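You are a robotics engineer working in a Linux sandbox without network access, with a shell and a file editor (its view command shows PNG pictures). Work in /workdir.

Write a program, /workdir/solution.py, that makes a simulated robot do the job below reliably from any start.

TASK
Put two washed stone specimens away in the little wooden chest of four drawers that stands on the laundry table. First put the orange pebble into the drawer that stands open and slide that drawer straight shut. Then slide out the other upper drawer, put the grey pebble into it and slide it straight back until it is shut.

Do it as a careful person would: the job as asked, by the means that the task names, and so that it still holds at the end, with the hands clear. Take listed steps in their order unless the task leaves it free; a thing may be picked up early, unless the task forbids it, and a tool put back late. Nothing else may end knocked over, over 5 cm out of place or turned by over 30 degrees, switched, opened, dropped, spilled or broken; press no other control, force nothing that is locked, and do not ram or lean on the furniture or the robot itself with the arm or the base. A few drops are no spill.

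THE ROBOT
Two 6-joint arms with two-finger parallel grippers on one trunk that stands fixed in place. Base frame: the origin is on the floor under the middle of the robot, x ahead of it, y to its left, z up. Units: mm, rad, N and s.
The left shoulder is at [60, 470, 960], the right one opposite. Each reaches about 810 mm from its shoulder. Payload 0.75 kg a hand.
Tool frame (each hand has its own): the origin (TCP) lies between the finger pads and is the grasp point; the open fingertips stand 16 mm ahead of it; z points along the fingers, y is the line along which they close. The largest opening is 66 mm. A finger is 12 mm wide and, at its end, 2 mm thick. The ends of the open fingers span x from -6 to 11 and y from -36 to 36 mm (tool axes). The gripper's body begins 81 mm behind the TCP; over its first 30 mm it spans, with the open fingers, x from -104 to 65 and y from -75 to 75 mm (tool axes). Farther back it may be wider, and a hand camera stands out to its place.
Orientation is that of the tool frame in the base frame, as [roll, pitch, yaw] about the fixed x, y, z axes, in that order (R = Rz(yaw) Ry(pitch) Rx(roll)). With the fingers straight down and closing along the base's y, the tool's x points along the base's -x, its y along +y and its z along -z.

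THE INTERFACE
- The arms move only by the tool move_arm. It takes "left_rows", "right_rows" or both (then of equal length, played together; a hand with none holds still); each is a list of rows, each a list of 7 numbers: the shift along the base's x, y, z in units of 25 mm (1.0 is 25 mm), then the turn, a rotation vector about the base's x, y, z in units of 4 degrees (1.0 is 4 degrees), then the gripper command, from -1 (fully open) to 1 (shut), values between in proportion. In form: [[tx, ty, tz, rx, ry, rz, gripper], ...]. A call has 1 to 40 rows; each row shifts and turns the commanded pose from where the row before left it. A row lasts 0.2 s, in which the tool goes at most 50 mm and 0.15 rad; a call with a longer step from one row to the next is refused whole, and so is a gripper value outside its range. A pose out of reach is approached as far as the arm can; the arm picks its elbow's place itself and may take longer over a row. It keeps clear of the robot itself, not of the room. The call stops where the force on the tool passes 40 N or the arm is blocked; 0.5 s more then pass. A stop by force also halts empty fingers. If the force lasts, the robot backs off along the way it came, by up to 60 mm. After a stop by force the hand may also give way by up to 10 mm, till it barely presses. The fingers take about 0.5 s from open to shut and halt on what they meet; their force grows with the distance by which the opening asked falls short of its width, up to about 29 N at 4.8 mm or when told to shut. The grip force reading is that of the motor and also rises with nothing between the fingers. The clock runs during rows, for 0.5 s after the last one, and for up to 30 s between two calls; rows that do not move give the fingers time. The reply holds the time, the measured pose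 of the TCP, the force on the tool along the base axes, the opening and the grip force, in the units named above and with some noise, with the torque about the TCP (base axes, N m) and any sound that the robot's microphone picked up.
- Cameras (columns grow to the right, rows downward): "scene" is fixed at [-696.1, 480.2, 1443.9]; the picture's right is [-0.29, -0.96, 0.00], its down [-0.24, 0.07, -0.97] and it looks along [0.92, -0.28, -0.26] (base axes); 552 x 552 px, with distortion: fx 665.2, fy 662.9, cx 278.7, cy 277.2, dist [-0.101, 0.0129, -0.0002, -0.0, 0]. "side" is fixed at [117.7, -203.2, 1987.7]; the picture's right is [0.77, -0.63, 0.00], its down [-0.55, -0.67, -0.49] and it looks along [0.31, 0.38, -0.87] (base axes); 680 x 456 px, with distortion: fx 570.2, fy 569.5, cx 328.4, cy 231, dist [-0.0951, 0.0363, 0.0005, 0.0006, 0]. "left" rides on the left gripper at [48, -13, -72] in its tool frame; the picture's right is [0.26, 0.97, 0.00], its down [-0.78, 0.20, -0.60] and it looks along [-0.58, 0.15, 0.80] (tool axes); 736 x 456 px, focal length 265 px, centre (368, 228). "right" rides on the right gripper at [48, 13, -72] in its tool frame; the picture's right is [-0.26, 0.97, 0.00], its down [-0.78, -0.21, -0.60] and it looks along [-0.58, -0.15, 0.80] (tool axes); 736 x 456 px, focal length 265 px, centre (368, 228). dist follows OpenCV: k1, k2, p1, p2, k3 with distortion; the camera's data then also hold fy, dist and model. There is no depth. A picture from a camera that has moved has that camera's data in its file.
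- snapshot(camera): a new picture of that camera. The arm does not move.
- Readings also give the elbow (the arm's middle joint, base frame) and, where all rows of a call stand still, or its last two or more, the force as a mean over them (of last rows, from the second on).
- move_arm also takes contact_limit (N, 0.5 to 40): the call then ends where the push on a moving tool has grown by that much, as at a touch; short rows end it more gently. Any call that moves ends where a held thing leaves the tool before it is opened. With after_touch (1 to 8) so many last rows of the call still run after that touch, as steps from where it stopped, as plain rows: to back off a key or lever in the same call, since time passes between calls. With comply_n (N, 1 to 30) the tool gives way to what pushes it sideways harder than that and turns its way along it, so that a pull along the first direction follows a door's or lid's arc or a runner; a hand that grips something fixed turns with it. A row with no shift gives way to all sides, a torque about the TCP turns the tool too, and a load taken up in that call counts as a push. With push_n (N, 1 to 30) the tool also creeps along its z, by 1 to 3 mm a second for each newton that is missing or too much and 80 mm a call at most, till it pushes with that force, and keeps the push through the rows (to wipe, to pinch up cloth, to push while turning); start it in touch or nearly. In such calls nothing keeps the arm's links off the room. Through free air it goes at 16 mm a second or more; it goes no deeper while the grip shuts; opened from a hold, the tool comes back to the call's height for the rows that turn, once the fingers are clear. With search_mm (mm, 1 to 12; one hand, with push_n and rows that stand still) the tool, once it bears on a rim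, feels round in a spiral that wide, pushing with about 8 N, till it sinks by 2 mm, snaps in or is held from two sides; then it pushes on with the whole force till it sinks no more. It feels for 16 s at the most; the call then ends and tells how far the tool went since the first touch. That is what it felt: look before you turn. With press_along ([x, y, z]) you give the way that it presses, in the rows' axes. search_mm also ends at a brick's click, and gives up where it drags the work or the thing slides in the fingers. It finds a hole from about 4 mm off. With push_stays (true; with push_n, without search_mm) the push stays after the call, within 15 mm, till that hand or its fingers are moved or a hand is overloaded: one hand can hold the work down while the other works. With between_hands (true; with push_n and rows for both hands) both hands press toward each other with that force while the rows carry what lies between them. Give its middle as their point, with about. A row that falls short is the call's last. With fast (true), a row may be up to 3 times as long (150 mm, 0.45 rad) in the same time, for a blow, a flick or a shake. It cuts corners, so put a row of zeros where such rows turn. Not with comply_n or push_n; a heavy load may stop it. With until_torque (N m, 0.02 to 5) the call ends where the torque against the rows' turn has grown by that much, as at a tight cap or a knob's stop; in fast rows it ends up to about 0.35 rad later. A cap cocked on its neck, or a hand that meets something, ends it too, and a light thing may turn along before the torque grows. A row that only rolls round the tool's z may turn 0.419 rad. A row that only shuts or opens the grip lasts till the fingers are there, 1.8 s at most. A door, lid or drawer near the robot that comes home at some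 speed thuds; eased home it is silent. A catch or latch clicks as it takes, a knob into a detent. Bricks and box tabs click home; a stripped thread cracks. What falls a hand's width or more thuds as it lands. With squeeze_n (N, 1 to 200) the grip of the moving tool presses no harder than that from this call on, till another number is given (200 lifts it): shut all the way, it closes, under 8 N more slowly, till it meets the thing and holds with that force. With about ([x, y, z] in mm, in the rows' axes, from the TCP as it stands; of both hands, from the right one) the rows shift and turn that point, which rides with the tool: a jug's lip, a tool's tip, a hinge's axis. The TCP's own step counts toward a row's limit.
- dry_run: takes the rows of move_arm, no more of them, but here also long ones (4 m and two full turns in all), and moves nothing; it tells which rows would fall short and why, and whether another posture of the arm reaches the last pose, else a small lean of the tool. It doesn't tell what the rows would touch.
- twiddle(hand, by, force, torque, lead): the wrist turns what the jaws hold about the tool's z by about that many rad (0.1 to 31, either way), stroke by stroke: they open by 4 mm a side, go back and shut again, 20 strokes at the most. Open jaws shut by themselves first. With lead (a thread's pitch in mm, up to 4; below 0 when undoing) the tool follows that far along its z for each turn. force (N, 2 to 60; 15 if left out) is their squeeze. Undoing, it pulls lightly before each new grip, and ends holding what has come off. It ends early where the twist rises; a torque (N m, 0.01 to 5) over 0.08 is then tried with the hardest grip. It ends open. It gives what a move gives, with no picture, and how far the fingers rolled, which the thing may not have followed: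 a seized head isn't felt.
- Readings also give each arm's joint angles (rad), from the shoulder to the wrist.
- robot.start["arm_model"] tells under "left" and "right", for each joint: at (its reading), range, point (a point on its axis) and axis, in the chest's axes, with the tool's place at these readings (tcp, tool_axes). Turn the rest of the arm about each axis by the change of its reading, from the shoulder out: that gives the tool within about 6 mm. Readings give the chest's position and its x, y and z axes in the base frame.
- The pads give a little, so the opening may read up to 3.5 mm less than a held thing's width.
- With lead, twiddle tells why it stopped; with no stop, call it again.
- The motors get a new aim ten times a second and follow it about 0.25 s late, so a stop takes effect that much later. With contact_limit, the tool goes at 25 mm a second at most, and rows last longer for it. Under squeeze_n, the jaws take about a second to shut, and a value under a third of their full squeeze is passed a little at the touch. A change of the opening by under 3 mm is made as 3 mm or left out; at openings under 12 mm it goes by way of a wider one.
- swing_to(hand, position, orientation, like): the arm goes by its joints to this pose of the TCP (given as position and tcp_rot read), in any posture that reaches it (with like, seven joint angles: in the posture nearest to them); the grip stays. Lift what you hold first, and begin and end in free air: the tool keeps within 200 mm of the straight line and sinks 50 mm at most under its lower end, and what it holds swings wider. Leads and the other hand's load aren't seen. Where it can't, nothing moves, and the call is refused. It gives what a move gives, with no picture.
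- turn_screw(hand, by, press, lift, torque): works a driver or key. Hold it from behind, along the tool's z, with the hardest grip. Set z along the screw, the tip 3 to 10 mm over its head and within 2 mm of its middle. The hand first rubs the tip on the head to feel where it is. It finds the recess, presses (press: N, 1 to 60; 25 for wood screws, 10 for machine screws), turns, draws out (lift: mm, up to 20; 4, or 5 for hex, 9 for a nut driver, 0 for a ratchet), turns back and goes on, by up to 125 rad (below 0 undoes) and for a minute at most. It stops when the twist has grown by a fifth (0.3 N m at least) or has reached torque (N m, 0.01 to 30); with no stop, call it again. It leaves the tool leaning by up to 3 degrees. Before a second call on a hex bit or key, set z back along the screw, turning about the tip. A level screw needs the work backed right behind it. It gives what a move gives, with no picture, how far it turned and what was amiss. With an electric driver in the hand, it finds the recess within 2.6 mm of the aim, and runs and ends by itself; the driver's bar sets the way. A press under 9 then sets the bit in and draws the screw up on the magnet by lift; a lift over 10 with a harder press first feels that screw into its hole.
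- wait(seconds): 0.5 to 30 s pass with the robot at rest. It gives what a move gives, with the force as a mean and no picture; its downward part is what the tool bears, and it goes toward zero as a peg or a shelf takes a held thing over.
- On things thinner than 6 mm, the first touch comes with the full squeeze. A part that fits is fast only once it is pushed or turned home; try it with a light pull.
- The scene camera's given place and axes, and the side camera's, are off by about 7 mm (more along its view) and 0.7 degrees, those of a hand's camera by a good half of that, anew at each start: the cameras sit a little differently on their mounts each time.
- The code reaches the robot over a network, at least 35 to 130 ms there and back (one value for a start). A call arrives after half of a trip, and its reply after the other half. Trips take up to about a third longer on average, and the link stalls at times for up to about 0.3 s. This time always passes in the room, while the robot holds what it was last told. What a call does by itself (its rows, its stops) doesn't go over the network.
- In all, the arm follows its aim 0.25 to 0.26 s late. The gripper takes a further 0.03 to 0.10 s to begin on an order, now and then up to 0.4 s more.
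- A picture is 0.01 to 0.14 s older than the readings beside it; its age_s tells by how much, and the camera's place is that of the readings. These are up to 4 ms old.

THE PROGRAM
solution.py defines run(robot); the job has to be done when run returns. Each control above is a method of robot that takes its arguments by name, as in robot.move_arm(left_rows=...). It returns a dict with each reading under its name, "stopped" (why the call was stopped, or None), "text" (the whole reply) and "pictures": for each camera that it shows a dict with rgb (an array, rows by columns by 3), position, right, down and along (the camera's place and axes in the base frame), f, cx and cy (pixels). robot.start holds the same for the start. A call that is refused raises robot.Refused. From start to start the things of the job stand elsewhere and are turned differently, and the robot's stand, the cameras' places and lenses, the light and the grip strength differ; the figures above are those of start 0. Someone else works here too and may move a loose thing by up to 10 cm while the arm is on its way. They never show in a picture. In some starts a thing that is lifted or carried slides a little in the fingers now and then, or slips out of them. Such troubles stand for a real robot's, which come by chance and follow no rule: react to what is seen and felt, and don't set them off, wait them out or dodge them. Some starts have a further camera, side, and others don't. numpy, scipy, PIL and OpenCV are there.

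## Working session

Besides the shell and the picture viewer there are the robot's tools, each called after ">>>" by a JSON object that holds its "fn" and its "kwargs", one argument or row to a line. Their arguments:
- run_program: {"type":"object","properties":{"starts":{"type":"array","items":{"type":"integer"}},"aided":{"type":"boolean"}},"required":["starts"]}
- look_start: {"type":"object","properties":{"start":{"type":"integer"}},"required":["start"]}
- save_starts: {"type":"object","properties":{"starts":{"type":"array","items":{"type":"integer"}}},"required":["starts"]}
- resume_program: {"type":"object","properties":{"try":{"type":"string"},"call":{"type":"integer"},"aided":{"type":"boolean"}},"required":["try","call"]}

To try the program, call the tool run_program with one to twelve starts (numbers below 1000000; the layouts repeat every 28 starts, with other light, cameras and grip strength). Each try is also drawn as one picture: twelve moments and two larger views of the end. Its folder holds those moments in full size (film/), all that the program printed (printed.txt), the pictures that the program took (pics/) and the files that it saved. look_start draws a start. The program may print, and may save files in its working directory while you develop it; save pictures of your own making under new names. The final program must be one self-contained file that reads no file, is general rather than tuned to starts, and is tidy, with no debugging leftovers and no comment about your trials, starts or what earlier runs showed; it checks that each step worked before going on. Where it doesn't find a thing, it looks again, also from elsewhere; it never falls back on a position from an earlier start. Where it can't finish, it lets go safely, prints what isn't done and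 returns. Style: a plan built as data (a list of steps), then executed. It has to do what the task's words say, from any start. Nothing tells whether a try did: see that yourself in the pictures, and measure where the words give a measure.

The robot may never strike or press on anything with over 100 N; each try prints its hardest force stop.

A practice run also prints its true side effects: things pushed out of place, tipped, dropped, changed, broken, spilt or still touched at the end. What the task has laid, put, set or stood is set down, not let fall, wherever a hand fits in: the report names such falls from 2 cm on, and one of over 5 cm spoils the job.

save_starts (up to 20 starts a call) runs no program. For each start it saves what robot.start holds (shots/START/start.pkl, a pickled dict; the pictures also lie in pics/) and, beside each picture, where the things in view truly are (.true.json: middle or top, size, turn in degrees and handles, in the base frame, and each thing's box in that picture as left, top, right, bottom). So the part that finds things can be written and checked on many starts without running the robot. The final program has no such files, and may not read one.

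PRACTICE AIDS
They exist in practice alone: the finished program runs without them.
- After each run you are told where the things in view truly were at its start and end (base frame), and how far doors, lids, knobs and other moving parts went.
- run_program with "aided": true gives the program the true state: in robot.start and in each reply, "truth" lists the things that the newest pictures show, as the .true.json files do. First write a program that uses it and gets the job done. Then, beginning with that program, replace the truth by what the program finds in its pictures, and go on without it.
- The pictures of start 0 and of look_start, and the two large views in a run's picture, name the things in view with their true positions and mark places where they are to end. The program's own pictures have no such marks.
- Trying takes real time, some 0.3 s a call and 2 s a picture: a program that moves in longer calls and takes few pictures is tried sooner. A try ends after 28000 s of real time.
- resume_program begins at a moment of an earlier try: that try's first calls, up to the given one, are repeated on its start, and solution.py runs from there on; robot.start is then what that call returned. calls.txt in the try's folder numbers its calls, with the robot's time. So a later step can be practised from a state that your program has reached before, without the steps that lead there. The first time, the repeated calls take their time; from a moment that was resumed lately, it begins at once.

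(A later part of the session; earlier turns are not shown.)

>>> {"fn": "run_program", "kwargs": {
  "starts": [5629,9467,13304,17143,20980,24818,28655,32494,36332,40169,44007,47846]
}}

```text
start 5629: the program ran to its end; ended at 380 s after 179 calls; force stops 0; side effects: none; picture: runs/021_start5629/film.png
truly, at the start (base frame, mm): agate pebble middle [369.0, 18.0, 910.0], turned -86.0 degrees; upper right drawer of the little chest top [553.0, 16.0, 980.0], turned -90.0 degrees; little chest upper right drawer middle [552.0, 16.0, 1001.0], slid to 55.0 (shut 0.0, open 55.0); little chest upper left drawer middle [607.0, 123.0, 1001.0], slid to 0.0 (shut 0.0, open 55.0); granite pebble middle [358.0, 186.0, 915.0], turned -103.0 degrees; spray bottle trigger middle [350.0, -453.0, 1125.0], turned to -0.0 degrees (shut 0.0, open 20.0); spray bottle middle [350.0, -490.0, 1035.0], turned -90.0 degrees; fuse box cover middle [330.0, 584.0, 1357.0], turned to -0.0 degrees (shut 0.0, open 100.0); fuse box main breaker middle [214.0, 600.0, 1381.0], turned to 28.0 degrees (shut -28.0, open 28.0); iron heat dial middle [650.0, -365.0, 979.0], turned to 0.0 degrees (shut 0.0, open 270.0); laundry table left drawer middle [416.0, 282.0, 798.0], slid to 0.0 (shut 0.0, open 270.0); iron middle [650.0, -350.0, 976.0], turned -90.0 degrees
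truly, at the end (base frame, mm): agate pebble middle [619.0, 11.0, 990.0], turned -12.0 degrees; little chest upper right drawer middle [607.0, 16.0, 1001.0], slid to 0.0 (shut 0.0, open 55.0); little chest upper left drawer middle [607.0, 123.0, 1001.0], slid to 0.0 (shut 0.0, open 55.0); granite pebble middle [621.0, 116.0, 994.0], turned -39.0 degrees; upper left drawer of the little chest top [608.0, 123.0, 980.0], turned -90.0 degrees; spray bottle trigger middle [350.0, -453.0, 1125.0], turned to -0.0 degrees (shut 0.0, open 20.0); fuse box cover middle [330.0, 584.0, 1357.0], turned to -0.0 degrees (shut 0.0, open 100.0); fuse box main breaker middle [214.0, 600.0, 1381.0], turned to 28.0 degrees (shut -28.0, open 28.0); spray bottle middle [350.0, -490.0, 1035.0], turned -90.0 degrees
truly, parts that move: little chest upper right drawer slides from 0 (shut) to 55 (open) mm: 55 at the start, -0 to 55 on the way, 0 at the end; little chest upper left drawer slides from 0 (shut) to 55 (open) mm: 0 at the start, 0 to 55 on the way, 0 at the end; spray bottle trigger turns from 0 (shut) to 20 (open) degrees: -0 at the start, -0 to -0 on the way, -0 at the end; fuse box cover turns from 0 (shut) to 100 (open) degrees: -0 at the start, -0 to -0 on the way, -0 at the end; fuse box main breaker turns from -28 (shut) to 28 (open) degrees: 28 at the start, 28 to 28 on the way, 28 at the end; iron heat dial turns from 0 (shut) to 270 (open) degrees: 0 at the start, 0 to 0 on the way, 0 at the end; laundry table left drawer slides from 0 (shut) to 270 (open) mm: 0 at the start, 0 to 0 on the way, 0 at the end; little chest lower left drawer slides from 0 (shut) to 55 (open) mm: 0 at the start, 0 to 0 on the way, 0 at the end
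Done: both pebbles are in their drawers, and the drawers are shut.

start 9467: the program ran to its end; ended at 381 s after 180 calls; force stops 0; side effects: none; picture: runs/021_start9467/film.png
truly, at the start (base frame, mm): agate pebble middle [387.0, 4.0, 910.0], turned 30.0 degrees; upper right drawer of the little chest top [553.0, 66.0, 980.0], turned -90.0 degrees; little chest upper right drawer middle [552.0, 66.0, 1001.0], slid to 55.0 (shut 0.0, open 55.0); little chest upper left drawer middle [607.0, 173.0, 1001.0], slid to 0.0 (shut 0.0, open 55.0); granite pebble middle [362.0, 232.0, 915.0], turned -103.0 degrees; spray bottle trigger middle [350.0, -403.0, 1125.0], turned to -0.0 degrees (shut 0.0, open 20.0); spray bottle middle [350.0, -440.0, 1035.0], turned -90.0 degrees; fuse box cover middle [330.0, 634.0, 1357.0], turned to -0.0 degrees (shut 0.0, open 100.0); iron heat dial middle [650.0, -315.0, 979.0], turned to 0.0 degrees (shut 0.0, open 270.0); mussel shell middle [372.0, -128.0, 910.0], turned -90.0 degrees; iron middle [650.0, -300.0, 976.0], turned -90.0 degrees
truly, at the end (base frame, mm): agate pebble middle [623.0, 51.0, 990.0], turned 103.0 degrees; upper right drawer of the little chest top [610.0, 64.0, 980.0], turned -90.0 degrees; little chest upper right drawer middle [609.0, 64.0, 1001.0], slid to 0.0 (shut 0.0, open 55.0); little chest upper left drawer middle [609.0, 171.0, 1001.0], slid to 0.0 (shut 0.0, open 55.0); granite pebble middle [610.0, 170.0, 994.0], turned -37.0 degrees; spray bottle trigger middle [350.0, -403.0, 1125.0], turned to -0.0 degrees (shut 0.0, open 20.0); spray bottle middle [350.0, -440.0, 1035.0], turned -90.0 degrees; fuse box cover middle [330.0, 634.0, 1357.0], turned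 to -0.0 degrees (shut 0.0, open 100.0); mussel shell middle [372.0, -128.0, 910.0], turned -90.0 degrees
truly, parts that move: little chest upper right drawer slides from 0 (shut) to 55 (open) mm: 55 at the start, -0 to 55 on the way, 0 at the end; little chest upper left drawer slides from 0 (shut) to 55 (open) mm: 0 at the start, 0 to 55 on the way, 0 at the end; spray bottle trigger turns from 0 (shut) to 20 (open) degrees: -0 at the start, -0 to -0 on the way, -0 at the end; fuse box cover turns from 0 (shut) to 100 (open) degrees: -0 at the start, -0 to -0 on the way, -0 at the end; iron heat dial turns from 0 (shut) to 270 (open) degrees: 0 at the start, 0 to 0 on the way, 0 at the end; little chest lower left drawer slides from 0 (shut) to 55 (open) mm: 0 at the start, 0 to 0 on the way, 0 at the end; little chest lower right drawer slides from 0 (shut) to 55 (open) mm: 0 at the start, 0 to 0 on the way, 0 at the end; buttons drawer slides from 0 (shut) to 122 (open) mm: 0 at the start, 0 to 0 on the way, 0 at the end
Done: both pebbles are in their drawers, and the drawers are shut.

start 13304: the program ran to its end; ended at 367 s after 171 calls; force stops 0; side effects: none; picture: runs/021_start13304/film.png
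truly, at the start (base frame, mm): agate pebble middle [304.0, -62.0, 910.0], turned 110.0 degrees; upper right drawer of the little chest top [553.0, 116.0, 980.0], turned -90.0 degrees; little chest upper right drawer middle [552.0, 116.0, 1001.0], slid to 55.0 (shut 0.0, open 55.0); little chest upper left drawer middle [607.0, 223.0, 1001.0], slid to 0.0 (shut 0.0, open 55.0); granite pebble middle [336.0, 302.0, 915.0], turned 16.0 degrees; upper left drawer of the little chest top [608.0, 223.0, 980.0], turned -90.0 degrees; spray bottle trigger middle [350.0, -353.0, 1125.0], turned to -0.0 degrees (shut 0.0, open 20.0); spray bottle middle [350.0, -390.0, 1035.0], turned -90.0 degrees; fuse box cover middle [330.0, 684.0, 1357.0], turned to -0.0 degrees (shut 0.0, open 100.0); little chest middle [613.0, 170.0, 975.0], turned -90.0 degrees; little chest lower left drawer middle [607.0, 223.0, 933.0], slid to 0.0 (shut 0.0, open 55.0); iron heat dial middle [650.0, -265.0, 979.0], turned to 0.0 degrees (shut 0.0, open 270.0); mussel shell middle [489.0, -149.0, 910.0], turned -90.0 degrees
truly, at the end (base frame, mm): agate pebble middle [624.0, 109.0, 990.0], turned -172.0 degrees; upper right drawer of the little chest top [610.0, 115.0, 980.0], turned -90.0 degrees; little chest upper right drawer middle [609.0, 115.0, 1001.0], slid to 0.1 (shut 0.0, open 55.0); little chest upper left drawer middle [610.0, 222.0, 1001.0], slid to -0.0 (shut 0.0, open 55.0); granite pebble middle [601.0, 221.0, 994.0], turned 0.0 degrees; upper left drawer of the little chest top [611.0, 222.0, 980.0], turned -90.0 degrees; spray bottle trigger middle [350.0, -353.0, 1125.0], turned to -0.0 degrees (shut 0.0, open 20.0); spray bottle middle [350.0, -390.0, 1035.0], turned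 -90.0 degrees; fuse box cover middle [330.0, 684.0, 1357.0], turned to -0.0 degrees (shut 0.0, open 100.0)
truly, parts that move: little chest upper right drawer slides from 0 (shut) to 55 (open) mm: 55 at the start, -0 to 55 on the way, 0.1 at the end; little chest upper left drawer slides from 0 (shut) to 55 (open) mm: 0 at the start, 0 to 53.1 on the way, -0 at the end; spray bottle trigger turns from 0 (shut) to 20 (open) degrees: -0 at the start, -0 to -0 on the way, -0 at the end; fuse box cover turns from 0 (shut) to 100 (open) degrees: -0 at the start, -0 to -0 on the way, -0 at the end; little chest lower left drawer slides from 0 (shut) to 55 (open) mm: 0 at the start, 0 to 0 on the way, 0 at the end; iron heat dial turns from 0 (shut) to 270 (open) degrees: 0 at the start, 0 to 0 on the way, 0 at the end; little chest lower right drawer slides from 0 (shut) to 55 (open) mm: 0 at the start, 0 to 0 on the way, 0 at the end; laundry table left drawer slides from 0 (shut) to 270 (open) mm: 0 at the start, 0 to 0 on the way, 0 at the end
Done: both pebbles are in their drawers, and the drawers are shut.

start 17143: the program ran to its end; ended at 393 s after 191 calls; force stops 0; side effects: none; picture: runs/021_start17143/film.png
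truly, at the start (base frame, mm): agate pebble middle [510.0, -97.0, 910.0], turned 29.0 degrees; upper right drawer of the little chest top [553.0, 66.0, 980.0], turned -90.0 degrees; little chest upper right drawer middle [552.0, 66.0, 1001.0], slid to 55.0 (shut 0.0, open 55.0); little chest upper left drawer middle [607.0, 173.0, 1001.0], slid to 0.0 (shut 0.0, open 55.0); granite pebble middle [401.0, 330.0, 915.0], turned -8.0 degrees; upper left drawer of the little chest top [608.0, 173.0, 980.0], turned -90.0 degrees; spray bottle middle [350.0, -440.0, 1035.0], turned -90.0 degrees; fuse box cover middle [330.0, 634.0, 1357.0], turned to -0.0 degrees (shut 0.0, open 100.0); fuse box main breaker middle [214.0, 650.0, 1381.0], turned to 28.0 degrees (shut -28.0, open 28.0); iron heat dial middle [650.0, -315.0, 979.0], turned to 0.0 degrees (shut 0.0, open 270.0); mussel shell middle [489.0, -190.0, 910.0], turned -90.0 degrees; iron middle [650.0, -300.0, 976.0], turned -90.0 degrees
truly, at the end (base frame, mm): agate pebble middle [594.0, 48.0, 990.0], turned 56.0 degrees; upper right drawer of the little chest top [611.0, 63.0, 980.0], turned -90.0 degrees; little chest upper right drawer middle [610.0, 63.0, 1001.0], slid to 0.1 (shut 0.0, open 55.0); little chest upper left drawer middle [610.0, 170.0, 1001.0], slid to 0.2 (shut 0.0, open 55.0); granite pebble middle [621.0, 167.0, 994.0], turned -2.0 degrees; spray bottle trigger middle [350.0, -403.0, 1125.0], turned to -0.0 degrees (shut 0.0, open 20.0); spray bottle middle [350.0, -440.0, 1035.0], turned -90.0 degrees; fuse box cover middle [330.0, 634.0, 1357.0], turned to -0.0 degrees (shut 0.0, open 100.0); fuse box main breaker middle [214.0, 650.0, 1381.0], turned to 28.0 degrees (shut -28.0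, open 28.0)
truly, parts that move: little chest upper right drawer slides from 0 (shut) to 55 (open) mm: 55 at the start, -0 to 55 on the way, 0.1 at the end; little chest upper left drawer slides from 0 (shut) to 55 (open) mm: 0 at the start, 0 to 54.7 on the way, 0.2 at the end; fuse box cover turns from 0 (shut) to 100 (open) degrees: -0 at the start, -0 to -0 on the way, -0 at the end; fuse box main breaker turns from -28 (shut) to 28 (open) degrees: 28 at the start, 28 to 28 on the way, 28 at the end; iron heat dial turns from 0 (shut) to 270 (open) degrees: 0 at the start, 0 to 0 on the way, 0 at the end; little chest lower left drawer slides from 0 (shut) to 55 (open) mm: 0 at the start, 0 to 0 on the way, 0 at the end; little chest lower right drawer slides from 0 (shut) to 55 (open) mm: 0 at the start, 0 to 0 on the way, 0 at the end; buttons drawer slides from 0 (shut) to 122 (open) mm: 0 at the start, 0 to 0 on the way, 0 at the end
put the orange pebble into the open drawer: the orange pebble slipped out
Done: both pebbles are in their drawers, and the drawers are shut.

start 20980: the program ran to its end; ended at 379 s after 180 calls; force stops 0; side effects: none; picture: runs/021_start20980/film.png
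truly, at the start (base frame, mm): agate pebble middle [441.0, -20.0, 910.0], turned 118.0 degrees; upper right drawer of the little chest top [553.0, 16.0, 980.0], turned -90.0 degrees; little chest upper right drawer middle [552.0, 16.0, 1001.0], slid to 55.0 (shut 0.0, open 55.0); little chest upper left drawer middle [607.0, 123.0, 1001.0], slid to 0.0 (shut 0.0, open 55.0); granite pebble middle [356.0, 67.0, 915.0], turned 97.0 degrees; spray bottle trigger middle [350.0, -453.0, 1125.0], turned to -0.0 degrees (shut 0.0, open 20.0); spray bottle middle [350.0, -490.0, 1035.0], turned -90.0 degrees; fuse box cover middle [330.0, 584.0, 1357.0], turned to -0.0 degrees (shut 0.0, open 100.0); fuse box oven breaker middle [420.0, 605.0, 1379.0], turned to 28.0 degrees (shut -28.0, open 28.0); mussel shell middle [489.0, -219.0, 910.0], turned -90.0 degrees; iron heat dial middle [650.0, -365.0, 979.0], turned to 0.0 degrees (shut 0.0, open 270.0); iron middle [650.0, -350.0, 976.0], turned -90.0 degrees
truly, at the end (base frame, mm): agate pebble middle [600.0, 5.0, 990.0], turned 142.0 degrees; little chest upper right drawer middle [609.0, 14.0, 1001.0], slid to 0.0 (shut 0.0, open 55.0); little chest upper left drawer middle [608.0, 121.0, 1001.0], slid to 0.0 (shut 0.0, open 55.0); granite pebble middle [624.0, 116.0, 994.0], turned 141.0 degrees; upper left drawer of the little chest top [609.0, 121.0, 980.0], turned -89.0 degrees; spray bottle trigger middle [350.0, -453.0, 1125.0], turned to -0.0 degrees (shut 0.0, open 20.0); fuse box cover middle [330.0, 584.0, 1357.0], turned to -0.0 degrees (shut 0.0, open 100.0); spray bottle middle [350.0, -490.0, 1035.0], turned -90.0 degrees; fuse box oven breaker middle [420.0, 605.0, 1379.0], turned to 28.0 degrees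 (shut -28.0, open 28.0); mussel shell middle [489.0, -219.0, 910.0], turned -90.0 degrees
truly, parts that move: little chest upper right drawer slides from 0 (shut) to 55 (open) mm: 55 at the start, -0 to 55 on the way, 0 at the end; little chest upper left drawer slides from 0 (shut) to 55 (open) mm: 0 at the start, 0 to 55 on the way, 0 at the end; spray bottle trigger turns from 0 (shut) to 20 (open) degrees: -0 at the start, -0 to -0 on the way, -0 at the end; fuse box cover turns from 0 (shut) to 100 (open) degrees: -0 at the start, -0 to -0 on the way, -0 at the end; fuse box oven breaker turns from -28 (shut) to 28 (open) degrees: 28 at the start, 28 to 28 on the way, 28 at the end; iron heat dial turns from 0 (shut) to 270 (open) degrees: 0 at the start, 0 to 0 on the way, 0 at the end; little chest lower left drawer slides from 0 (shut) to 55 (open) mm: 0 at the start, 0 to 0 on the way, 0 at the end; little chest lower right drawer slides from 0 (shut) to 55 (open) mm: 0 at the start, 0 to 0 on the way, 0 at the end
Done: both pebbles are in their drawers, and the drawers are shut.

start 24818: the program ran to its end; ended at 375 s after 177 calls; force stops 0; side effects: none; picture: runs/021_start24818/film.png
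truly, at the start (base frame, mm): agate pebble middle [366.0, -41.0, 910.0], turned 28.0 degrees; upper right drawer of the little chest top [553.0, 66.0, 980.0], turned -90.0 degrees; little chest upper right drawer middle [552.0, 66.0, 1001.0], slid to 55.0 (shut 0.0, open 55.0); little chest upper left drawer middle [607.0, 173.0, 1001.0], slid to 0.0 (shut 0.0, open 55.0); granite pebble middle [423.0, 448.0, 915.0], turned 81.0 degrees; spray bottle trigger middle [350.0, -403.0, 1125.0], turned to -0.0 degrees (shut 0.0, open 20.0); spray bottle middle [350.0, -440.0, 1035.0], turned -90.0 degrees; fuse box cover middle [330.0, 634.0, 1357.0], turned to -0.0 degrees (shut 0.0, open 100.0); fuse box main breaker middle [214.0, 650.0, 1381.0], turned to 28.0 degrees (shut -28.0, open 28.0); fuse box oven breaker middle [420.0, 655.0, 1379.0], turned to 28.0 degrees (shut -28.0, open 28.0); iron heat dial middle [650.0, -315.0, 979.0], turned to 0.0 degrees (shut 0.0, open 270.0); iron middle [650.0, -300.0, 976.0], turned -90.0 degrees
truly, at the end (base frame, mm): agate pebble middle [610.0, 54.0, 990.0], turned 84.0 degrees; upper right drawer of the little chest top [611.0, 62.0, 980.0], turned -90.0 degrees; little chest upper right drawer middle [611.0, 62.0, 1001.0], slid to 0.1 (shut 0.0, open 55.0); little chest upper left drawer middle [611.0, 169.0, 1001.0], slid to 0.0 (shut 0.0, open 55.0); granite pebble middle [620.0, 167.0, 994.0], turned 1.0 degrees; spray bottle trigger middle [350.0, -403.0, 1125.0], turned to -0.0 degrees (shut 0.0, open 20.0); spray bottle middle [350.0, -440.0, 1035.0], turned -90.0 degrees; fuse box cover middle [330.0, 634.0, 1357.0], turned to -0.0 degrees (shut 0.0, open 100.0); fuse box oven breaker middle [420.0,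 655.0, 1379.0], turned to 28.0 degrees (shut -28.0, open 28.0)
truly, parts that move: little chest upper right drawer slides from 0 (shut) to 55 (open) mm: 55 at the start, -0 to 55 on the way, 0.1 at the end; little chest upper left drawer slides from 0 (shut) to 55 (open) mm: 0 at the start, 0 to 55 on the way, 0 at the end; spray bottle trigger turns from 0 (shut) to 20 (open) degrees: -0 at the start, -0 to -0 on the way, -0 at the end; fuse box cover turns from 0 (shut) to 100 (open) degrees: -0 at the start, -0 to -0 on the way, -0 at the end; fuse box main breaker turns from -28 (shut) to 28 (open) degrees: 28 at the start, 28 to 28 on the way, 28 at the end; fuse box oven breaker turns from -28 (shut) to 28 (open) degrees: 28 at the start, 28 to 28 on the way, 28 at the end; iron heat dial turns from 0 (shut) to 270 (open) degrees: 0 at the start, 0 to 0 on the way, 0 at the end; little chest lower left drawer slides from 0 (shut) to 55 (open) mm: 0 at the start, 0 to 0 on the way, 0 at the end
Done: both pebbles are in their drawers, and the drawers are shut.

start 28655: the program ran to its end; ended at 353 s after 168 calls; force stops 0; side effects: none; picture: runs/021_start28655/film.png
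truly, at the start (base frame, mm): agate pebble middle [326.0, 27.0, 910.0], turned -27.0 degrees; upper right drawer of the little chest top [553.0, 16.0, 980.0], turned -90.0 degrees; little chest upper right drawer middle [552.0, 16.0, 1001.0], slid to 55.0 (shut 0.0, open 55.0); little chest upper left drawer middle [607.0, 123.0, 1001.0], slid to 0.0 (shut 0.0, open 55.0); granite pebble middle [531.0, 367.0, 915.0], turned 151.0 degrees; spray bottle trigger middle [350.0, -453.0, 1125.0], turned to -0.0 degrees (shut 0.0, open 20.0); spray bottle middle [350.0, -490.0, 1035.0], turned -90.0 degrees; fuse box cover middle [330.0, 584.0, 1357.0], turned to -0.0 degrees (shut 0.0, open 100.0); fuse box lights breaker middle [240.0, 605.0, 1379.0], turned to 28.0 degrees (shut -28.0, open 28.0); fuse box main breaker middle [214.0, 600.0, 1381.0], turned to 28.0 degrees (shut -28.0, open 28.0); iron heat dial middle [650.0, -365.0, 979.0], turned to 0.0 degrees (shut 0.0, open 270.0); iron middle [650.0, -350.0, 976.0], turned -90.0 degrees
truly, at the end (base frame, mm): agate pebble middle [611.0, 10.0, 990.0], turned -48.0 degrees; little chest upper right drawer middle [608.0, 14.0, 1001.0], slid to 0.1 (shut 0.0, open 55.0); little chest upper left drawer middle [608.0, 121.0, 1001.0], slid to 0.0 (shut 0.0, open 55.0); granite pebble middle [625.0, 138.0, 997.0], turned 160.0 degrees; upper left drawer of the little chest top [608.0, 121.0, 980.0], turned -90.0 degrees; spray bottle trigger middle [350.0, -453.0, 1125.0], turned to -0.0 degrees (shut 0.0, open 20.0); fuse box cover middle [330.0, 584.0, 1357.0], turned to -0.0 degrees (shut 0.0, open 100.0); fuse box lights breaker middle [240.0, 605.0, 1379.0], turned to 28.0 degrees (shut -28.0, open 28.0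); fuse box main breaker middle [214.0, 600.0, 1381.0], turned to 28.0 degrees (shut -28.0, open 28.0); spray bottle middle [350.0, -490.0, 1035.0], turned -90.0 degrees
truly, parts that move: little chest upper right drawer slides from 0 (shut) to 55 (open) mm: 55 at the start, -0 to 55 on the way, 0.1 at the end; little chest upper left drawer slides from 0 (shut) to 55 (open) mm: 0 at the start, 0 to 55 on the way, 0 at the end; spray bottle trigger turns from 0 (shut) to 20 (open) degrees: -0 at the start, -0 to -0 on the way, -0 at the end; fuse box cover turns from 0 (shut) to 100 (open) degrees: -0 at the start, -0 to -0 on the way, -0 at the end; fuse box lights breaker turns from -28 (shut) to 28 (open) degrees: 28 at the start, 28 to 28 on the way, 28 at the end; fuse box main breaker turns from -28 (shut) to 28 (open) degrees: 28 at the start, 28 to 28 on the way, 28 at the end; iron heat dial turns from 0 (shut) to 270 (open) degrees: 0 at the start, 0 to 0 on the way, 0 at the end; little chest lower left drawer slides from 0 (shut) to 55 (open) mm: 0 at the start, 0 to 0 on the way, 0 at the end
Done: both pebbles are in their drawers, and the drawers are shut.

start 32494: the program ran to its end; ended at 377 s after 173 calls; force stops 0; side effects: none; picture: runs/021_start32494/film.png
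truly, at the start (base frame, mm): agate pebble middle [289.0, -184.0, 910.0], turned 41.0 degrees; upper right drawer of the little chest top [553.0, 16.0, 980.0], turned -90.0 degrees; little chest upper right drawer middle [552.0, 16.0, 1001.0], slid to 55.0 (shut 0.0, open 55.0); little chest upper left drawer middle [607.0, 123.0, 1001.0], slid to 0.0 (shut 0.0, open 55.0); granite pebble middle [443.0, 167.0, 915.0], turned 16.0 degrees; upper left drawer of the little chest top [608.0, 123.0, 980.0], turned -90.0 degrees; spray bottle trigger middle [350.0, -453.0, 1125.0], turned to -0.0 degrees (shut 0.0, open 20.0); spray bottle middle [350.0, -490.0, 1035.0], turned -90.0 degrees; fuse box cover middle [330.0, 584.0, 1357.0], turned to -0.0 degrees (shut 0.0, open 100.0); iron heat dial middle [650.0, -365.0, 979.0], turned to 0.0 degrees (shut 0.0, open 270.0); mussel shell middle [439.0, -178.0, 910.0], turned -90.0 degrees; iron middle [650.0, -350.0, 976.0], turned -90.0 degrees
truly, at the end (base frame, mm): agate pebble middle [631.0, -7.0, 990.0], turned 129.0 degrees; little chest upper right drawer middle [614.0, 11.0, 1001.0], slid to 0.0 (shut 0.0, open 55.0); little chest upper left drawer middle [611.0, 118.0, 1001.0], slid to -0.0 (shut 0.0, open 55.0); granite pebble middle [620.0, 112.0, 994.0], turned -166.0 degrees; upper left drawer of the little chest top [611.0, 118.0, 980.0], turned -88.0 degrees; spray bottle trigger middle [350.0, -453.0, 1125.0], turned to -0.0 degrees (shut 0.0, open 20.0); fuse box cover middle [330.0, 584.0, 1357.0], turned to -0.0 degrees (shut 0.0, open 100.0); spray bottle middle [350.0, -490.0, 1035.0], turned -90.0 degrees; mussel shell middle [439.0, -178.0, 910.0], turned -90.0 degrees
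truly, parts that move: little chest upper right drawer slides from 0 (shut) to 55 (open) mm: 55 at the start, -0 to 55 on the way, 0 at the end; little chest upper left drawer slides from 0 (shut) to 55 (open) mm: 0 at the start, 0 to 55 on the way, -0 at the end; spray bottle trigger turns from 0 (shut) to 20 (open) degrees: -0 at the start, -0 to -0 on the way, -0 at the end; fuse box cover turns from 0 (shut) to 100 (open) degrees: -0 at the start, -0 to -0 on the way, -0 at the end; iron heat dial turns from 0 (shut) to 270 (open) degrees: 0 at the start, 0 to 0 on the way, 0 at the end; little chest lower left drawer slides from 0 (shut) to 55 (open) mm: 0 at the start, 0 to 0 on the way, 0 at the end; little chest lower right drawer slides from 0 (shut) to 55 (open) mm: 0 at the start, 0 to 0 on the way, 0 at the end; buttons drawer slides from 0 (shut) to 122 (open) mm: 0 at the start, 0 to 0 on the way, 0 at the end
Done: both pebbles are in their drawers, and the drawers are shut.

start 36332: the program ran to its end; ended at 429 s after 211 calls; force stops 0; side effects: none; picture: runs/021_start36332/film.png
truly, at the start (base frame, mm): agate pebble middle [270.0, -66.0, 910.0], turned -124.0 degrees; upper right drawer of the little chest top [553.0, 116.0, 980.0], turned -90.0 degrees; little chest upper right drawer middle [552.0, 116.0, 1001.0], slid to 55.0 (shut 0.0, open 55.0); little chest upper left drawer middle [607.0, 223.0, 1001.0], slid to 0.0 (shut 0.0, open 55.0); granite pebble middle [342.0, 200.0, 915.0], turned 160.0 degrees; upper left drawer of the little chest top [608.0, 223.0, 980.0], turned -90.0 degrees; spray bottle trigger middle [350.0, -353.0, 1125.0], turned to -0.0 degrees (shut 0.0, open 20.0); spray bottle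 middle [350.0, -390.0, 1035.0], turned -90.0 degrees; laundry table left drawer middle [416.0, 382.0, 798.0], slid to 0.0 (shut 0.0, open 270.0); iron heat dial middle [650.0, -265.0, 979.0], turned to 0.0 degrees (shut 0.0, open 270.0)
truly, at the end (base frame, mm): upper right drawer of the little chest top [613.0, 112.0, 980.0], turned -89.0 degrees; little chest upper right drawer middle [612.0, 112.0, 1001.0], slid to 0.1 (shut 0.0, open 55.0); little chest upper left drawer middle [610.0, 219.0, 1001.0], slid to 0.0 (shut 0.0, open 55.0); granite pebble middle [610.0, 221.0, 994.0], turned -139.0 degrees; upper left drawer of the little chest top [611.0, 219.0, 980.0], turned -89.0 degrees; spray bottle trigger middle [350.0, -353.0, 1125.0], turned to -0.0 degrees (shut 0.0, open 20.0); spray bottle middle [350.0, -390.0, 1035.0], turned -90.0 degrees
truly, parts that move: little chest upper right drawer slides from 0 (shut) to 55 (open) mm: 55 at the start, -0 to 55 on the way, 0.1 at the end; little chest upper left drawer slides from 0 (shut) to 55 (open) mm: 0 at the start, 0 to 55 on the way, 0 at the end; spray bottle trigger turns from 0 (shut) to 20 (open) degrees: -0 at the start, -0 to -0 on the way, -0 at the end; laundry table left drawer slides from 0 (shut) to 270 (open) mm: 0 at the start, 0 to 0 on the way, 0 at the end; iron heat dial turns from 0 (shut) to 270 (open) degrees: 0 at the start, 0 to 0 on the way, 0 at the end; little chest lower left drawer slides from 0 (shut) to 55 (open) mm: 0 at the start, 0 to 0 on the way, 0 at the end; little chest lower right drawer slides from 0 (shut) to 55 (open) mm: 0 at the start, 0 to 0 on the way, 0 at the end; laundry table right drawer slides from 0 (shut) to 270 (open) mm: 0 at the start, 0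 to 0 on the way, 0 at the end
put the grey pebble into it: the left hand lost its load
Done: both pebbles are in their drawers, and the drawers are shut.

start 40169: the program ran to its end; ended at 380 s after 181 calls; force stops 0; side effects: none; picture: runs/021_start40169/film.png
truly, at the start (base frame, mm): agate pebble middle [403.0, -55.0, 910.0], turned -35.0 degrees; upper right drawer of the little chest top [553.0, 16.0, 980.0], turned -90.0 degrees; little chest upper right drawer middle [552.0, 16.0, 1001.0], slid to 55.0 (shut 0.0, open 55.0); little chest upper left drawer middle [607.0, 123.0, 1001.0], slid to 0.0 (shut 0.0, open 55.0); granite pebble middle [315.0, 186.0, 915.0], turned 81.0 degrees; upper left drawer of the little chest top [608.0, 123.0, 980.0], turned -90.0 degrees; spray bottle trigger middle [350.0, -453.0, 1125.0], turned to -0.0 degrees (shut 0.0, open 20.0); spray bottle middle [350.0, -490.0, 1035.0], turned -90.0 degrees; iron heat dial middle [650.0, -365.0, 979.0], turned to 0.0 degrees (shut 0.0, open 270.0); laundry table left drawer middle [416.0, 282.0, 798.0], slid to 0.0 (shut 0.0, open 270.0); iron middle [650.0, -350.0, 976.0], turned -90.0 degrees
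truly, at the end (base frame, mm): agate pebble middle [603.0, 2.0, 990.0], turned 22.0 degrees; upper right drawer of the little chest top [610.0, 13.0, 980.0], turned -90.0 degrees; little chest upper right drawer middle [609.0, 13.0, 1001.0], slid to 0.1 (shut 0.0, open 55.0); little chest upper left drawer middle [609.0, 120.0, 1001.0], slid to 0.0 (shut 0.0, open 55.0); granite pebble middle [625.0, 106.0, 994.0], turned 147.0 degrees; upper left drawer of the little chest top [609.0, 120.0, 980.0], turned -90.0 degrees; spray bottle trigger middle [350.0, -453.0, 1125.0], turned to -0.0 degrees (shut 0.0, open 20.0); spray bottle middle [350.0, -490.0, 1035.0], turned -90.0 degrees
truly, parts that move: little chest upper right drawer slides from 0 (shut) to 55 (open) mm: 55 at the start, -0 to 55 on the way, 0.1 at the end; little chest upper left drawer slides from 0 (shut) to 55 (open) mm: 0 at the start, 0 to 55 on the way, 0 at the end; spray bottle trigger turns from 0 (shut) to 20 (open) degrees: -0 at the start, -0 to -0 on the way, -0 at the end; iron heat dial turns from 0 (shut) to 270 (open) degrees: 0 at the start, 0 to 0 on the way, 0 at the end; laundry table left drawer slides from 0 (shut) to 270 (open) mm: 0 at the start, 0 to 0 on the way, 0 at the end; little chest lower left drawer slides from 0 (shut) to 55 (open) mm: 0 at the start, 0 to 0 on the way, 0 at the end; little chest lower right drawer slides from 0 (shut) to 55 (open) mm: 0 at the start, 0 to 0 on the way, 0 at the end; laundry table right drawer slides from 0 (shut) to 270 (open) mm: 0 at the start, 0 to 0 on the way, 0 at the end
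Done: both pebbles are in their drawers, and the drawers are shut.

start 44007: the program ran to its end; ended at 553 s after 270 calls; force stops 0; side effects: none; picture: runs/021_start44007/film.png
truly, at the start (base frame, mm): agate pebble middle [463.0, -144.0, 910.0], turned 36.0 degrees; upper right drawer of the little chest top [603.0, 66.0, 980.0], turned -90.0 degrees; little chest upper right drawer middle [602.0, 66.0, 1001.0], slid to 55.0 (shut 0.0, open 55.0); little chest upper left drawer middle [657.0, 173.0, 1001.0], slid to 0.0 (shut 0.0, open 55.0); granite pebble middle [431.0, 149.0, 915.0], turned 29.0 degrees; upper left drawer of the little chest top [658.0, 173.0, 980.0], turned -90.0 degrees; spray bottle trigger middle [400.0, -403.0, 1125.0], turned to -0.0 degrees (shut 0.0, open 20.0); spray bottle middle [400.0, -440.0, 1035.0], turned -90.0 degrees; fuse box cover middle [380.0, 634.0, 1357.0], turned to -0.0 degrees (shut 0.0, open 100.0); fuse box main breaker middle [264.0, 650.0, 1381.0], turned to 28.0 degrees (shut -28.0, open 28.0); mussel shell middle [539.0, -200.0, 910.0], turned -90.0 degrees
truly, at the end (base frame, mm): upper right drawer of the little chest top [662.0, 63.0, 980.0], turned -88.0 degrees; little chest upper right drawer middle [662.0, 63.0, 1001.0], slid to 0.2 (shut 0.0, open 55.0); little chest upper left drawer middle [658.0, 170.0, 1001.0], slid to 0.0 (shut 0.0, open 55.0); granite pebble middle [653.0, 161.0, 994.0], turned 55.0 degrees; spray bottle trigger middle [400.0, -403.0, 1125.0], turned to -0.0 degrees (shut 0.0, open 20.0); fuse box cover middle [380.0, 634.0, 1357.0], turned to -0.0 degrees (shut 0.0, open 100.0); fuse box main breaker middle [264.0, 650.0, 1381.0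], turned to 28.0 degrees (shut -28.0, open 28.0); spray bottle middle [400.0, -440.0, 1035.0], turned -90.0 degrees
truly, parts that move: little chest upper right drawer slides from 0 (shut) to 55 (open) mm: 55 at the start, 0.1 to 55 on the way, 0.2 at the end; little chest upper left drawer slides from 0 (shut) to 55 (open) mm: 0 at the start, 0 to 53.2 on the way, 0 at the end; spray bottle trigger turns from 0 (shut) to 20 (open) degrees: -0 at the start, -0 to -0 on the way, -0 at the end; fuse box cover turns from 0 (shut) to 100 (open) degrees: -0 at the start, -0 to -0 on the way, -0 at the end; fuse box main breaker turns from -28 (shut) to 28 (open) degrees: 28 at the start, 28 to 28 on the way, 28 at the end; little chest lower left drawer slides from 0 (shut) to 55 (open) mm: 0 at the start, 0 to 0 on the way, 0 at the end; little chest lower right drawer slides from 0 (shut) to 55 (open) mm: 0 at the start, 0 to 0 on the way, 0 at the end; iron heat dial turns from 0 (shut) to 270 (open) degrees: 0 at the start, 0 to 0 on the way, 0 at the end
put the orange pebble into the open drawer: the orange pebble is not seen in the drawer
The orange pebble was let go in the drawer; it shows neither there nor on the table.
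put the grey pebble into it: the grey pebble is not seen in the drawer
put the grey pebble into it: the grey pebble is no longer seen where it lay
put the grey pebble into it: the grey pebble is no longer seen where it lay
Done: both pebbles are in their drawers, and the drawers are shut.

start 47846: the program ran to its end; ended at 375 s after 169 calls; force stops 0; side effects: none; picture: runs/021_start47846/film.png
truly, at the start (base frame, mm): agate pebble middle [397.0, -7.0, 910.0], turned -155.0 degrees; upper right drawer of the little chest top [553.0, 66.0, 980.0], turned -90.0 degrees; little chest upper right drawer middle [552.0, 66.0, 1001.0], slid to 55.0 (shut 0.0, open 55.0); little chest upper left drawer middle [607.0, 173.0, 1001.0], slid to 0.0 (shut 0.0, open 55.0); granite pebble middle [454.0, 157.0, 915.0], turned 73.0 degrees; spray bottle middle [350.0, -440.0, 1035.0], turned -90.0 degrees; iron heat dial middle [650.0, -315.0, 979.0], turned to 0.0 degrees (shut 0.0, open 270.0); fuse box cover middle [330.0, 634.0, 1357.0], turned to -0.0 degrees (shut 0.0, open 100.0); little chest middle [613.0, 120.0, 975.0], turned -90.0 degrees; little chest lower left drawer middle [607.0, 173.0, 933.0], slid to 0.0 (shut 0.0, open 55.0); iron middle [650.0, -300.0, 976.0], turned -90.0 degrees
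truly, at the end (base frame, mm): agate pebble middle [624.0, 54.0, 990.0], turned -99.0 degrees; upper right drawer of the little chest top [610.0, 63.0, 980.0], turned -90.0 degrees; little chest upper right drawer middle [610.0, 63.0, 1001.0], slid to 0.0 (shut 0.0, open 55.0); little chest upper left drawer middle [610.0, 170.0, 1001.0], slid to 0.2 (shut 0.0, open 55.0); granite pebble middle [614.0, 170.0, 994.0], turned -152.0 degrees; spray bottle trigger middle [350.0, -403.0, 1125.0], turned to -0.0 degrees (shut 0.0, open 20.0); spray bottle middle [350.0, -440.0, 1035.0], turned -90.0 degrees; fuse box cover middle [330.0, 634.0, 1357.0], turned to -0.0 degrees (shut 0.0, open 100.0)
truly, parts that move: little chest upper right drawer slides from 0 (shut) to 55 (open) mm: 55 at the start, -0 to 55 on the way, 0 at the end; little chest upper left drawer slides from 0 (shut) to 55 (open) mm: 0 at the start, 0 to 55 on the way, 0.2 at the end; iron heat dial turns from 0 (shut) to 270 (open) degrees: 0 at the start, 0 to 0 on the way, 0 at the end; fuse box cover turns from 0 (shut) to 100 (open) degrees: -0 at the start, -0 to -0 on the way, -0 at the end; little chest lower left drawer slides from 0 (shut) to 55 (open) mm: 0 at the start, 0 to 0 on the way, 0 at the end; little chest lower right drawer slides from 0 (shut) to 55 (open) mm: 0 at the start, 0 to 0 on the way, 0 at the end; buttons drawer slides from 0 (shut) to 122 (open) mm: 0 at the start, 0 to 0 on the way, 0 at the end; spray bottle trigger turns from 0 (shut) to 20 (open) degrees: -0 at the start, -0 to -0 on the way, -0 at the end
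Done: both pebbles are in their drawers, and the drawers are shut.
```

```bash
cd /workdir && md5sum solution.py && for s in 36332 44007; do echo == $s; ls runs/021_start$s runs/021_start$s/film | tr '\n' ' '; echo; ls runs/021_start$s/pics | grep png | tr '\n' ' '; echo; cat runs/021_start$s/printed.txt; done
```

```text
16306c867f87ec8fd652649dff0f53b8  solution.py
== 36332
runs/021_start36332: calls.txt film film.png pics printed.txt solution.py  runs/021_start36332/film: 00_0s.png 01_21s.png 02_43s.png 03_61s.png 04_91s.png 05_117s.png 06_151s.png 07_201s.png 08_255s.png 09_304s.png 10_362s.png 11_429s.png 
000_left.png 000_right.png 000_scene.png 000_side.png 001_scene.png 002_side.png 006_left.png 008_left.png 011_left.png 014_left.png 016_left.png 019_left.png 030_left.png 033_left.png 046_left.png 050_left.png 068_left.png 071_left.png 092_left.png 094_left.png 110_left.png 112_left.png 117_right.png 119_right.png 121_right.png 123_right.png 129_left.png 145_left.png 148_left.png 168_left.png 172_left.png 175_left.png 177_left.png 186_left.png 187_scene.png 188_side.png 190_left.png 192_left.png 194_left.png 201_left.png 203_left.png 213_left.png 217_left.png 229_left.png 231_left.png 248_left.png 
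put the grey pebble into it: the left hand lost its load
Done: both pebbles are in their drawers, and the drawers are shut.
== 44007
runs/021_start44007: calls.txt film film.png pics printed.txt solution.py  runs/021_start44007/film: 00_0s.png 01_20s.png 02_42s.png 03_79s.png 04_106s.png 05_139s.png 06_178s.png 07_229s.png 08_289s.png 09_385s.png 10_468s.png 11_553s.png 
000_left.png 000_right.png 000_scene.png 000_side.png 001_scene.png 002_side.png 006_left.png 008_left.png 011_left.png 014_left.png 016_left.png 019_left.png 030_left.png 033_left.png 042_left.png 045_left.png 048_left.png 051_left.png 052_scene.png 053_side.png 055_left.png 058_left.png 060_left.png 063_left.png 065_left.png 068_left.png 070_left.png 073_left.png 076_left.png 078_left.png 081_left.png 083_left.png 100_left.png 103_left.png 122_left.png 124_left.png 126_left.png 142_left.png 145_left.png 163_left.png 165_left.png 177_left.png 180_left.png 196_left.png 198_left.png 201_left.png 203_left.png 209_left.png 211_left.png 221_left.png 223_left.png 225_left.png 228_left.png 230_left.png 235_right.png 237_right.png 239_right.png 241_right.png 247_left.png 251_right.png 256_left.png 257_scene.png 258_side.png 260_left.png 262_left.png 264_left.png 266_left.png 268_left.png 270_left.png 273_left.png 275_left.png 277_left.png 280_left.png 291_left.png 293_left.png 310_left.png 
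put the orange pebble into the open drawer: the orange pebble is not seen in the drawer
The orange pebble was let go in the drawer; it shows neither there nor on the table.
put the grey pebble into it: the grey pebble is not seen in the drawer
put the grey pebble into it: the grey pebble is no longer seen where it lay
put the grey pebble into it: the grey pebble is no longer seen where it lay
Done: both pebbles are in their drawers, and the drawers are shut.
```

View /workdir/runs/021_start44007/film.png

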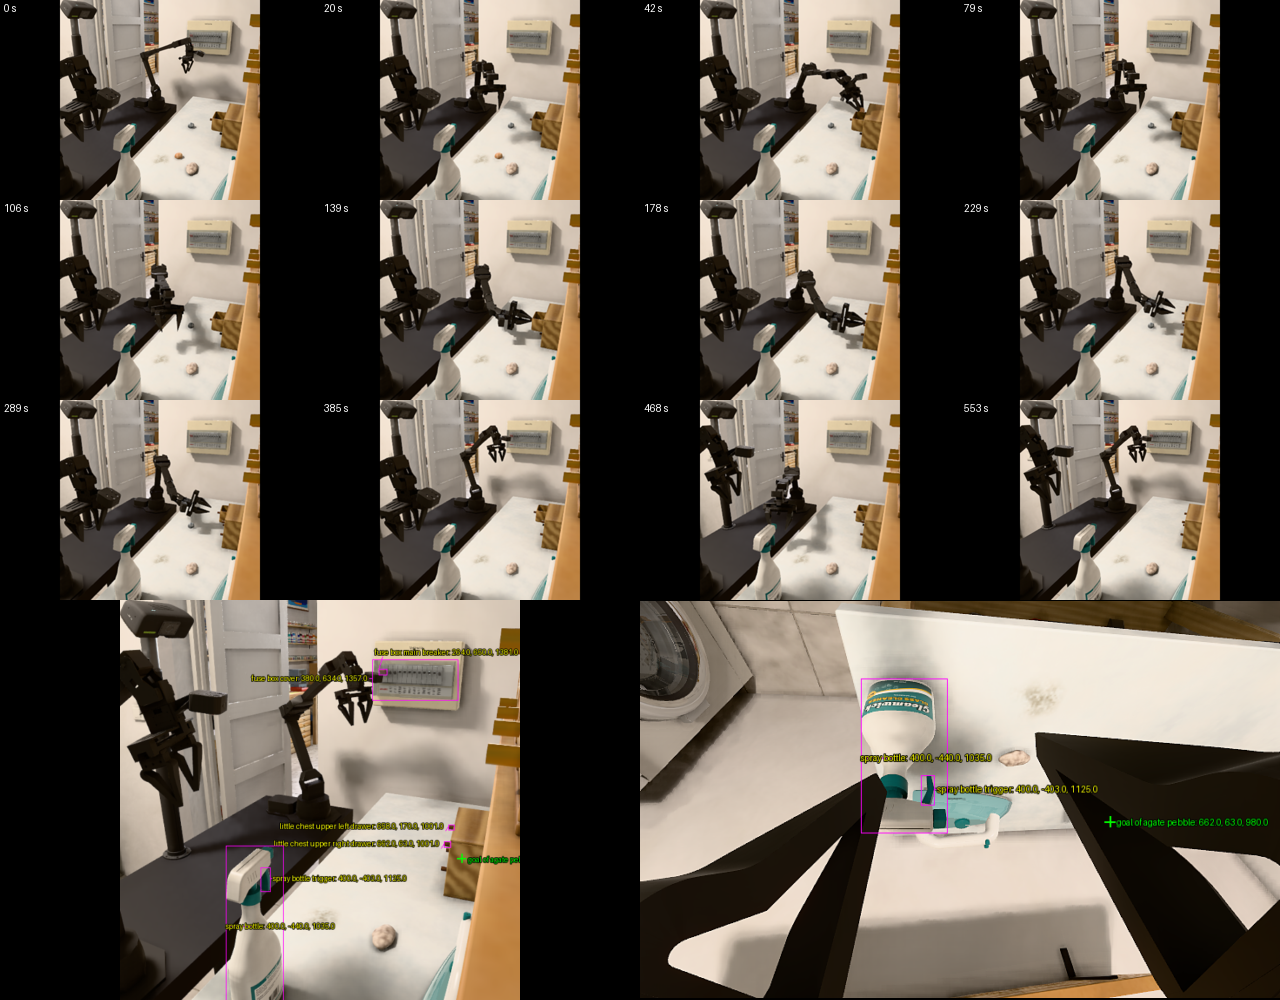

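View /workdir/runs/021_start36332/film.png

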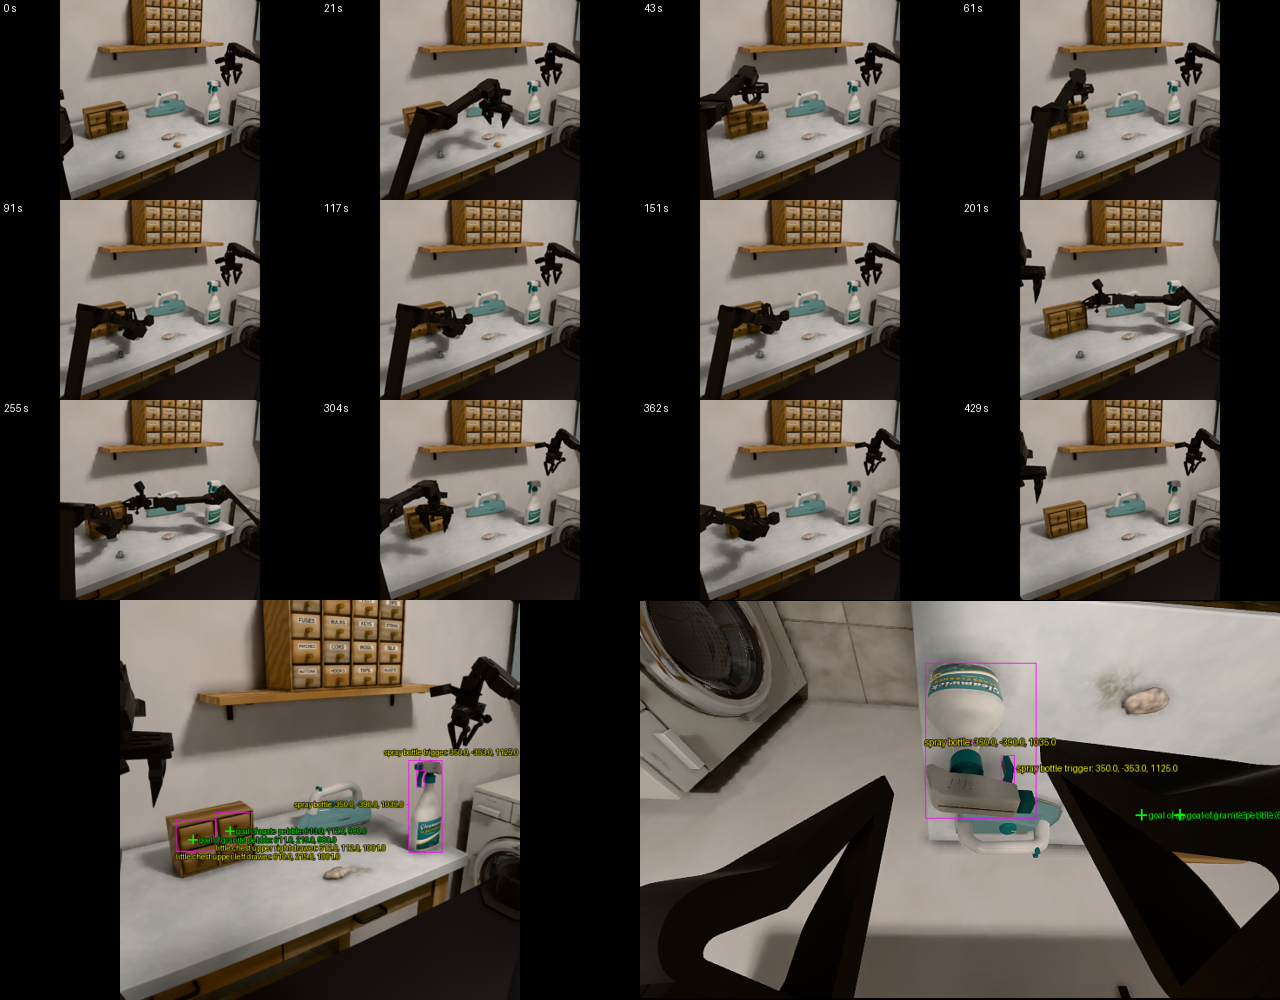

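```bash
cd /workdir && cat dev/mp.py; python3 dev/mp.py 3 0.8 021_start44007:30,33,42,45,48,76 021_start36332:46,50,68 && cp dev/out.png dev/out1.png && python3 dev/mp.py 4 0.6 021_start44007:209,211,221,223,225,228,230,235,237,239,241,247,251,256,260,275
```

```text
import sys,cv2,numpy as np,glob
cols,sc=int(sys.argv[1]),float(sys.argv[2]);ims=[]
for a in sys.argv[3:]:
    run,calls=a.split(':')
    for c in calls.split(','):
        f=glob.glob(f'/workdir/runs/{run}/pics/{int(c):03d}_*.png')[0]
        im=cv2.resize(cv2.imread(f),(int(736*sc),int(456*sc)),interpolation=cv2.INTER_AREA)
        cv2.putText(im,f'{run[4:]} {c}',(4,16),0,.5,(0,255,255),1);ims.append(im)
while len(ims)%cols: ims.append(ims[0]*0)
cv2.imwrite('/workdir/dev/out.png',np.vstack([np.hstack(ims[i:i+cols]) for i in range(0,len(ims),cols)]))
```

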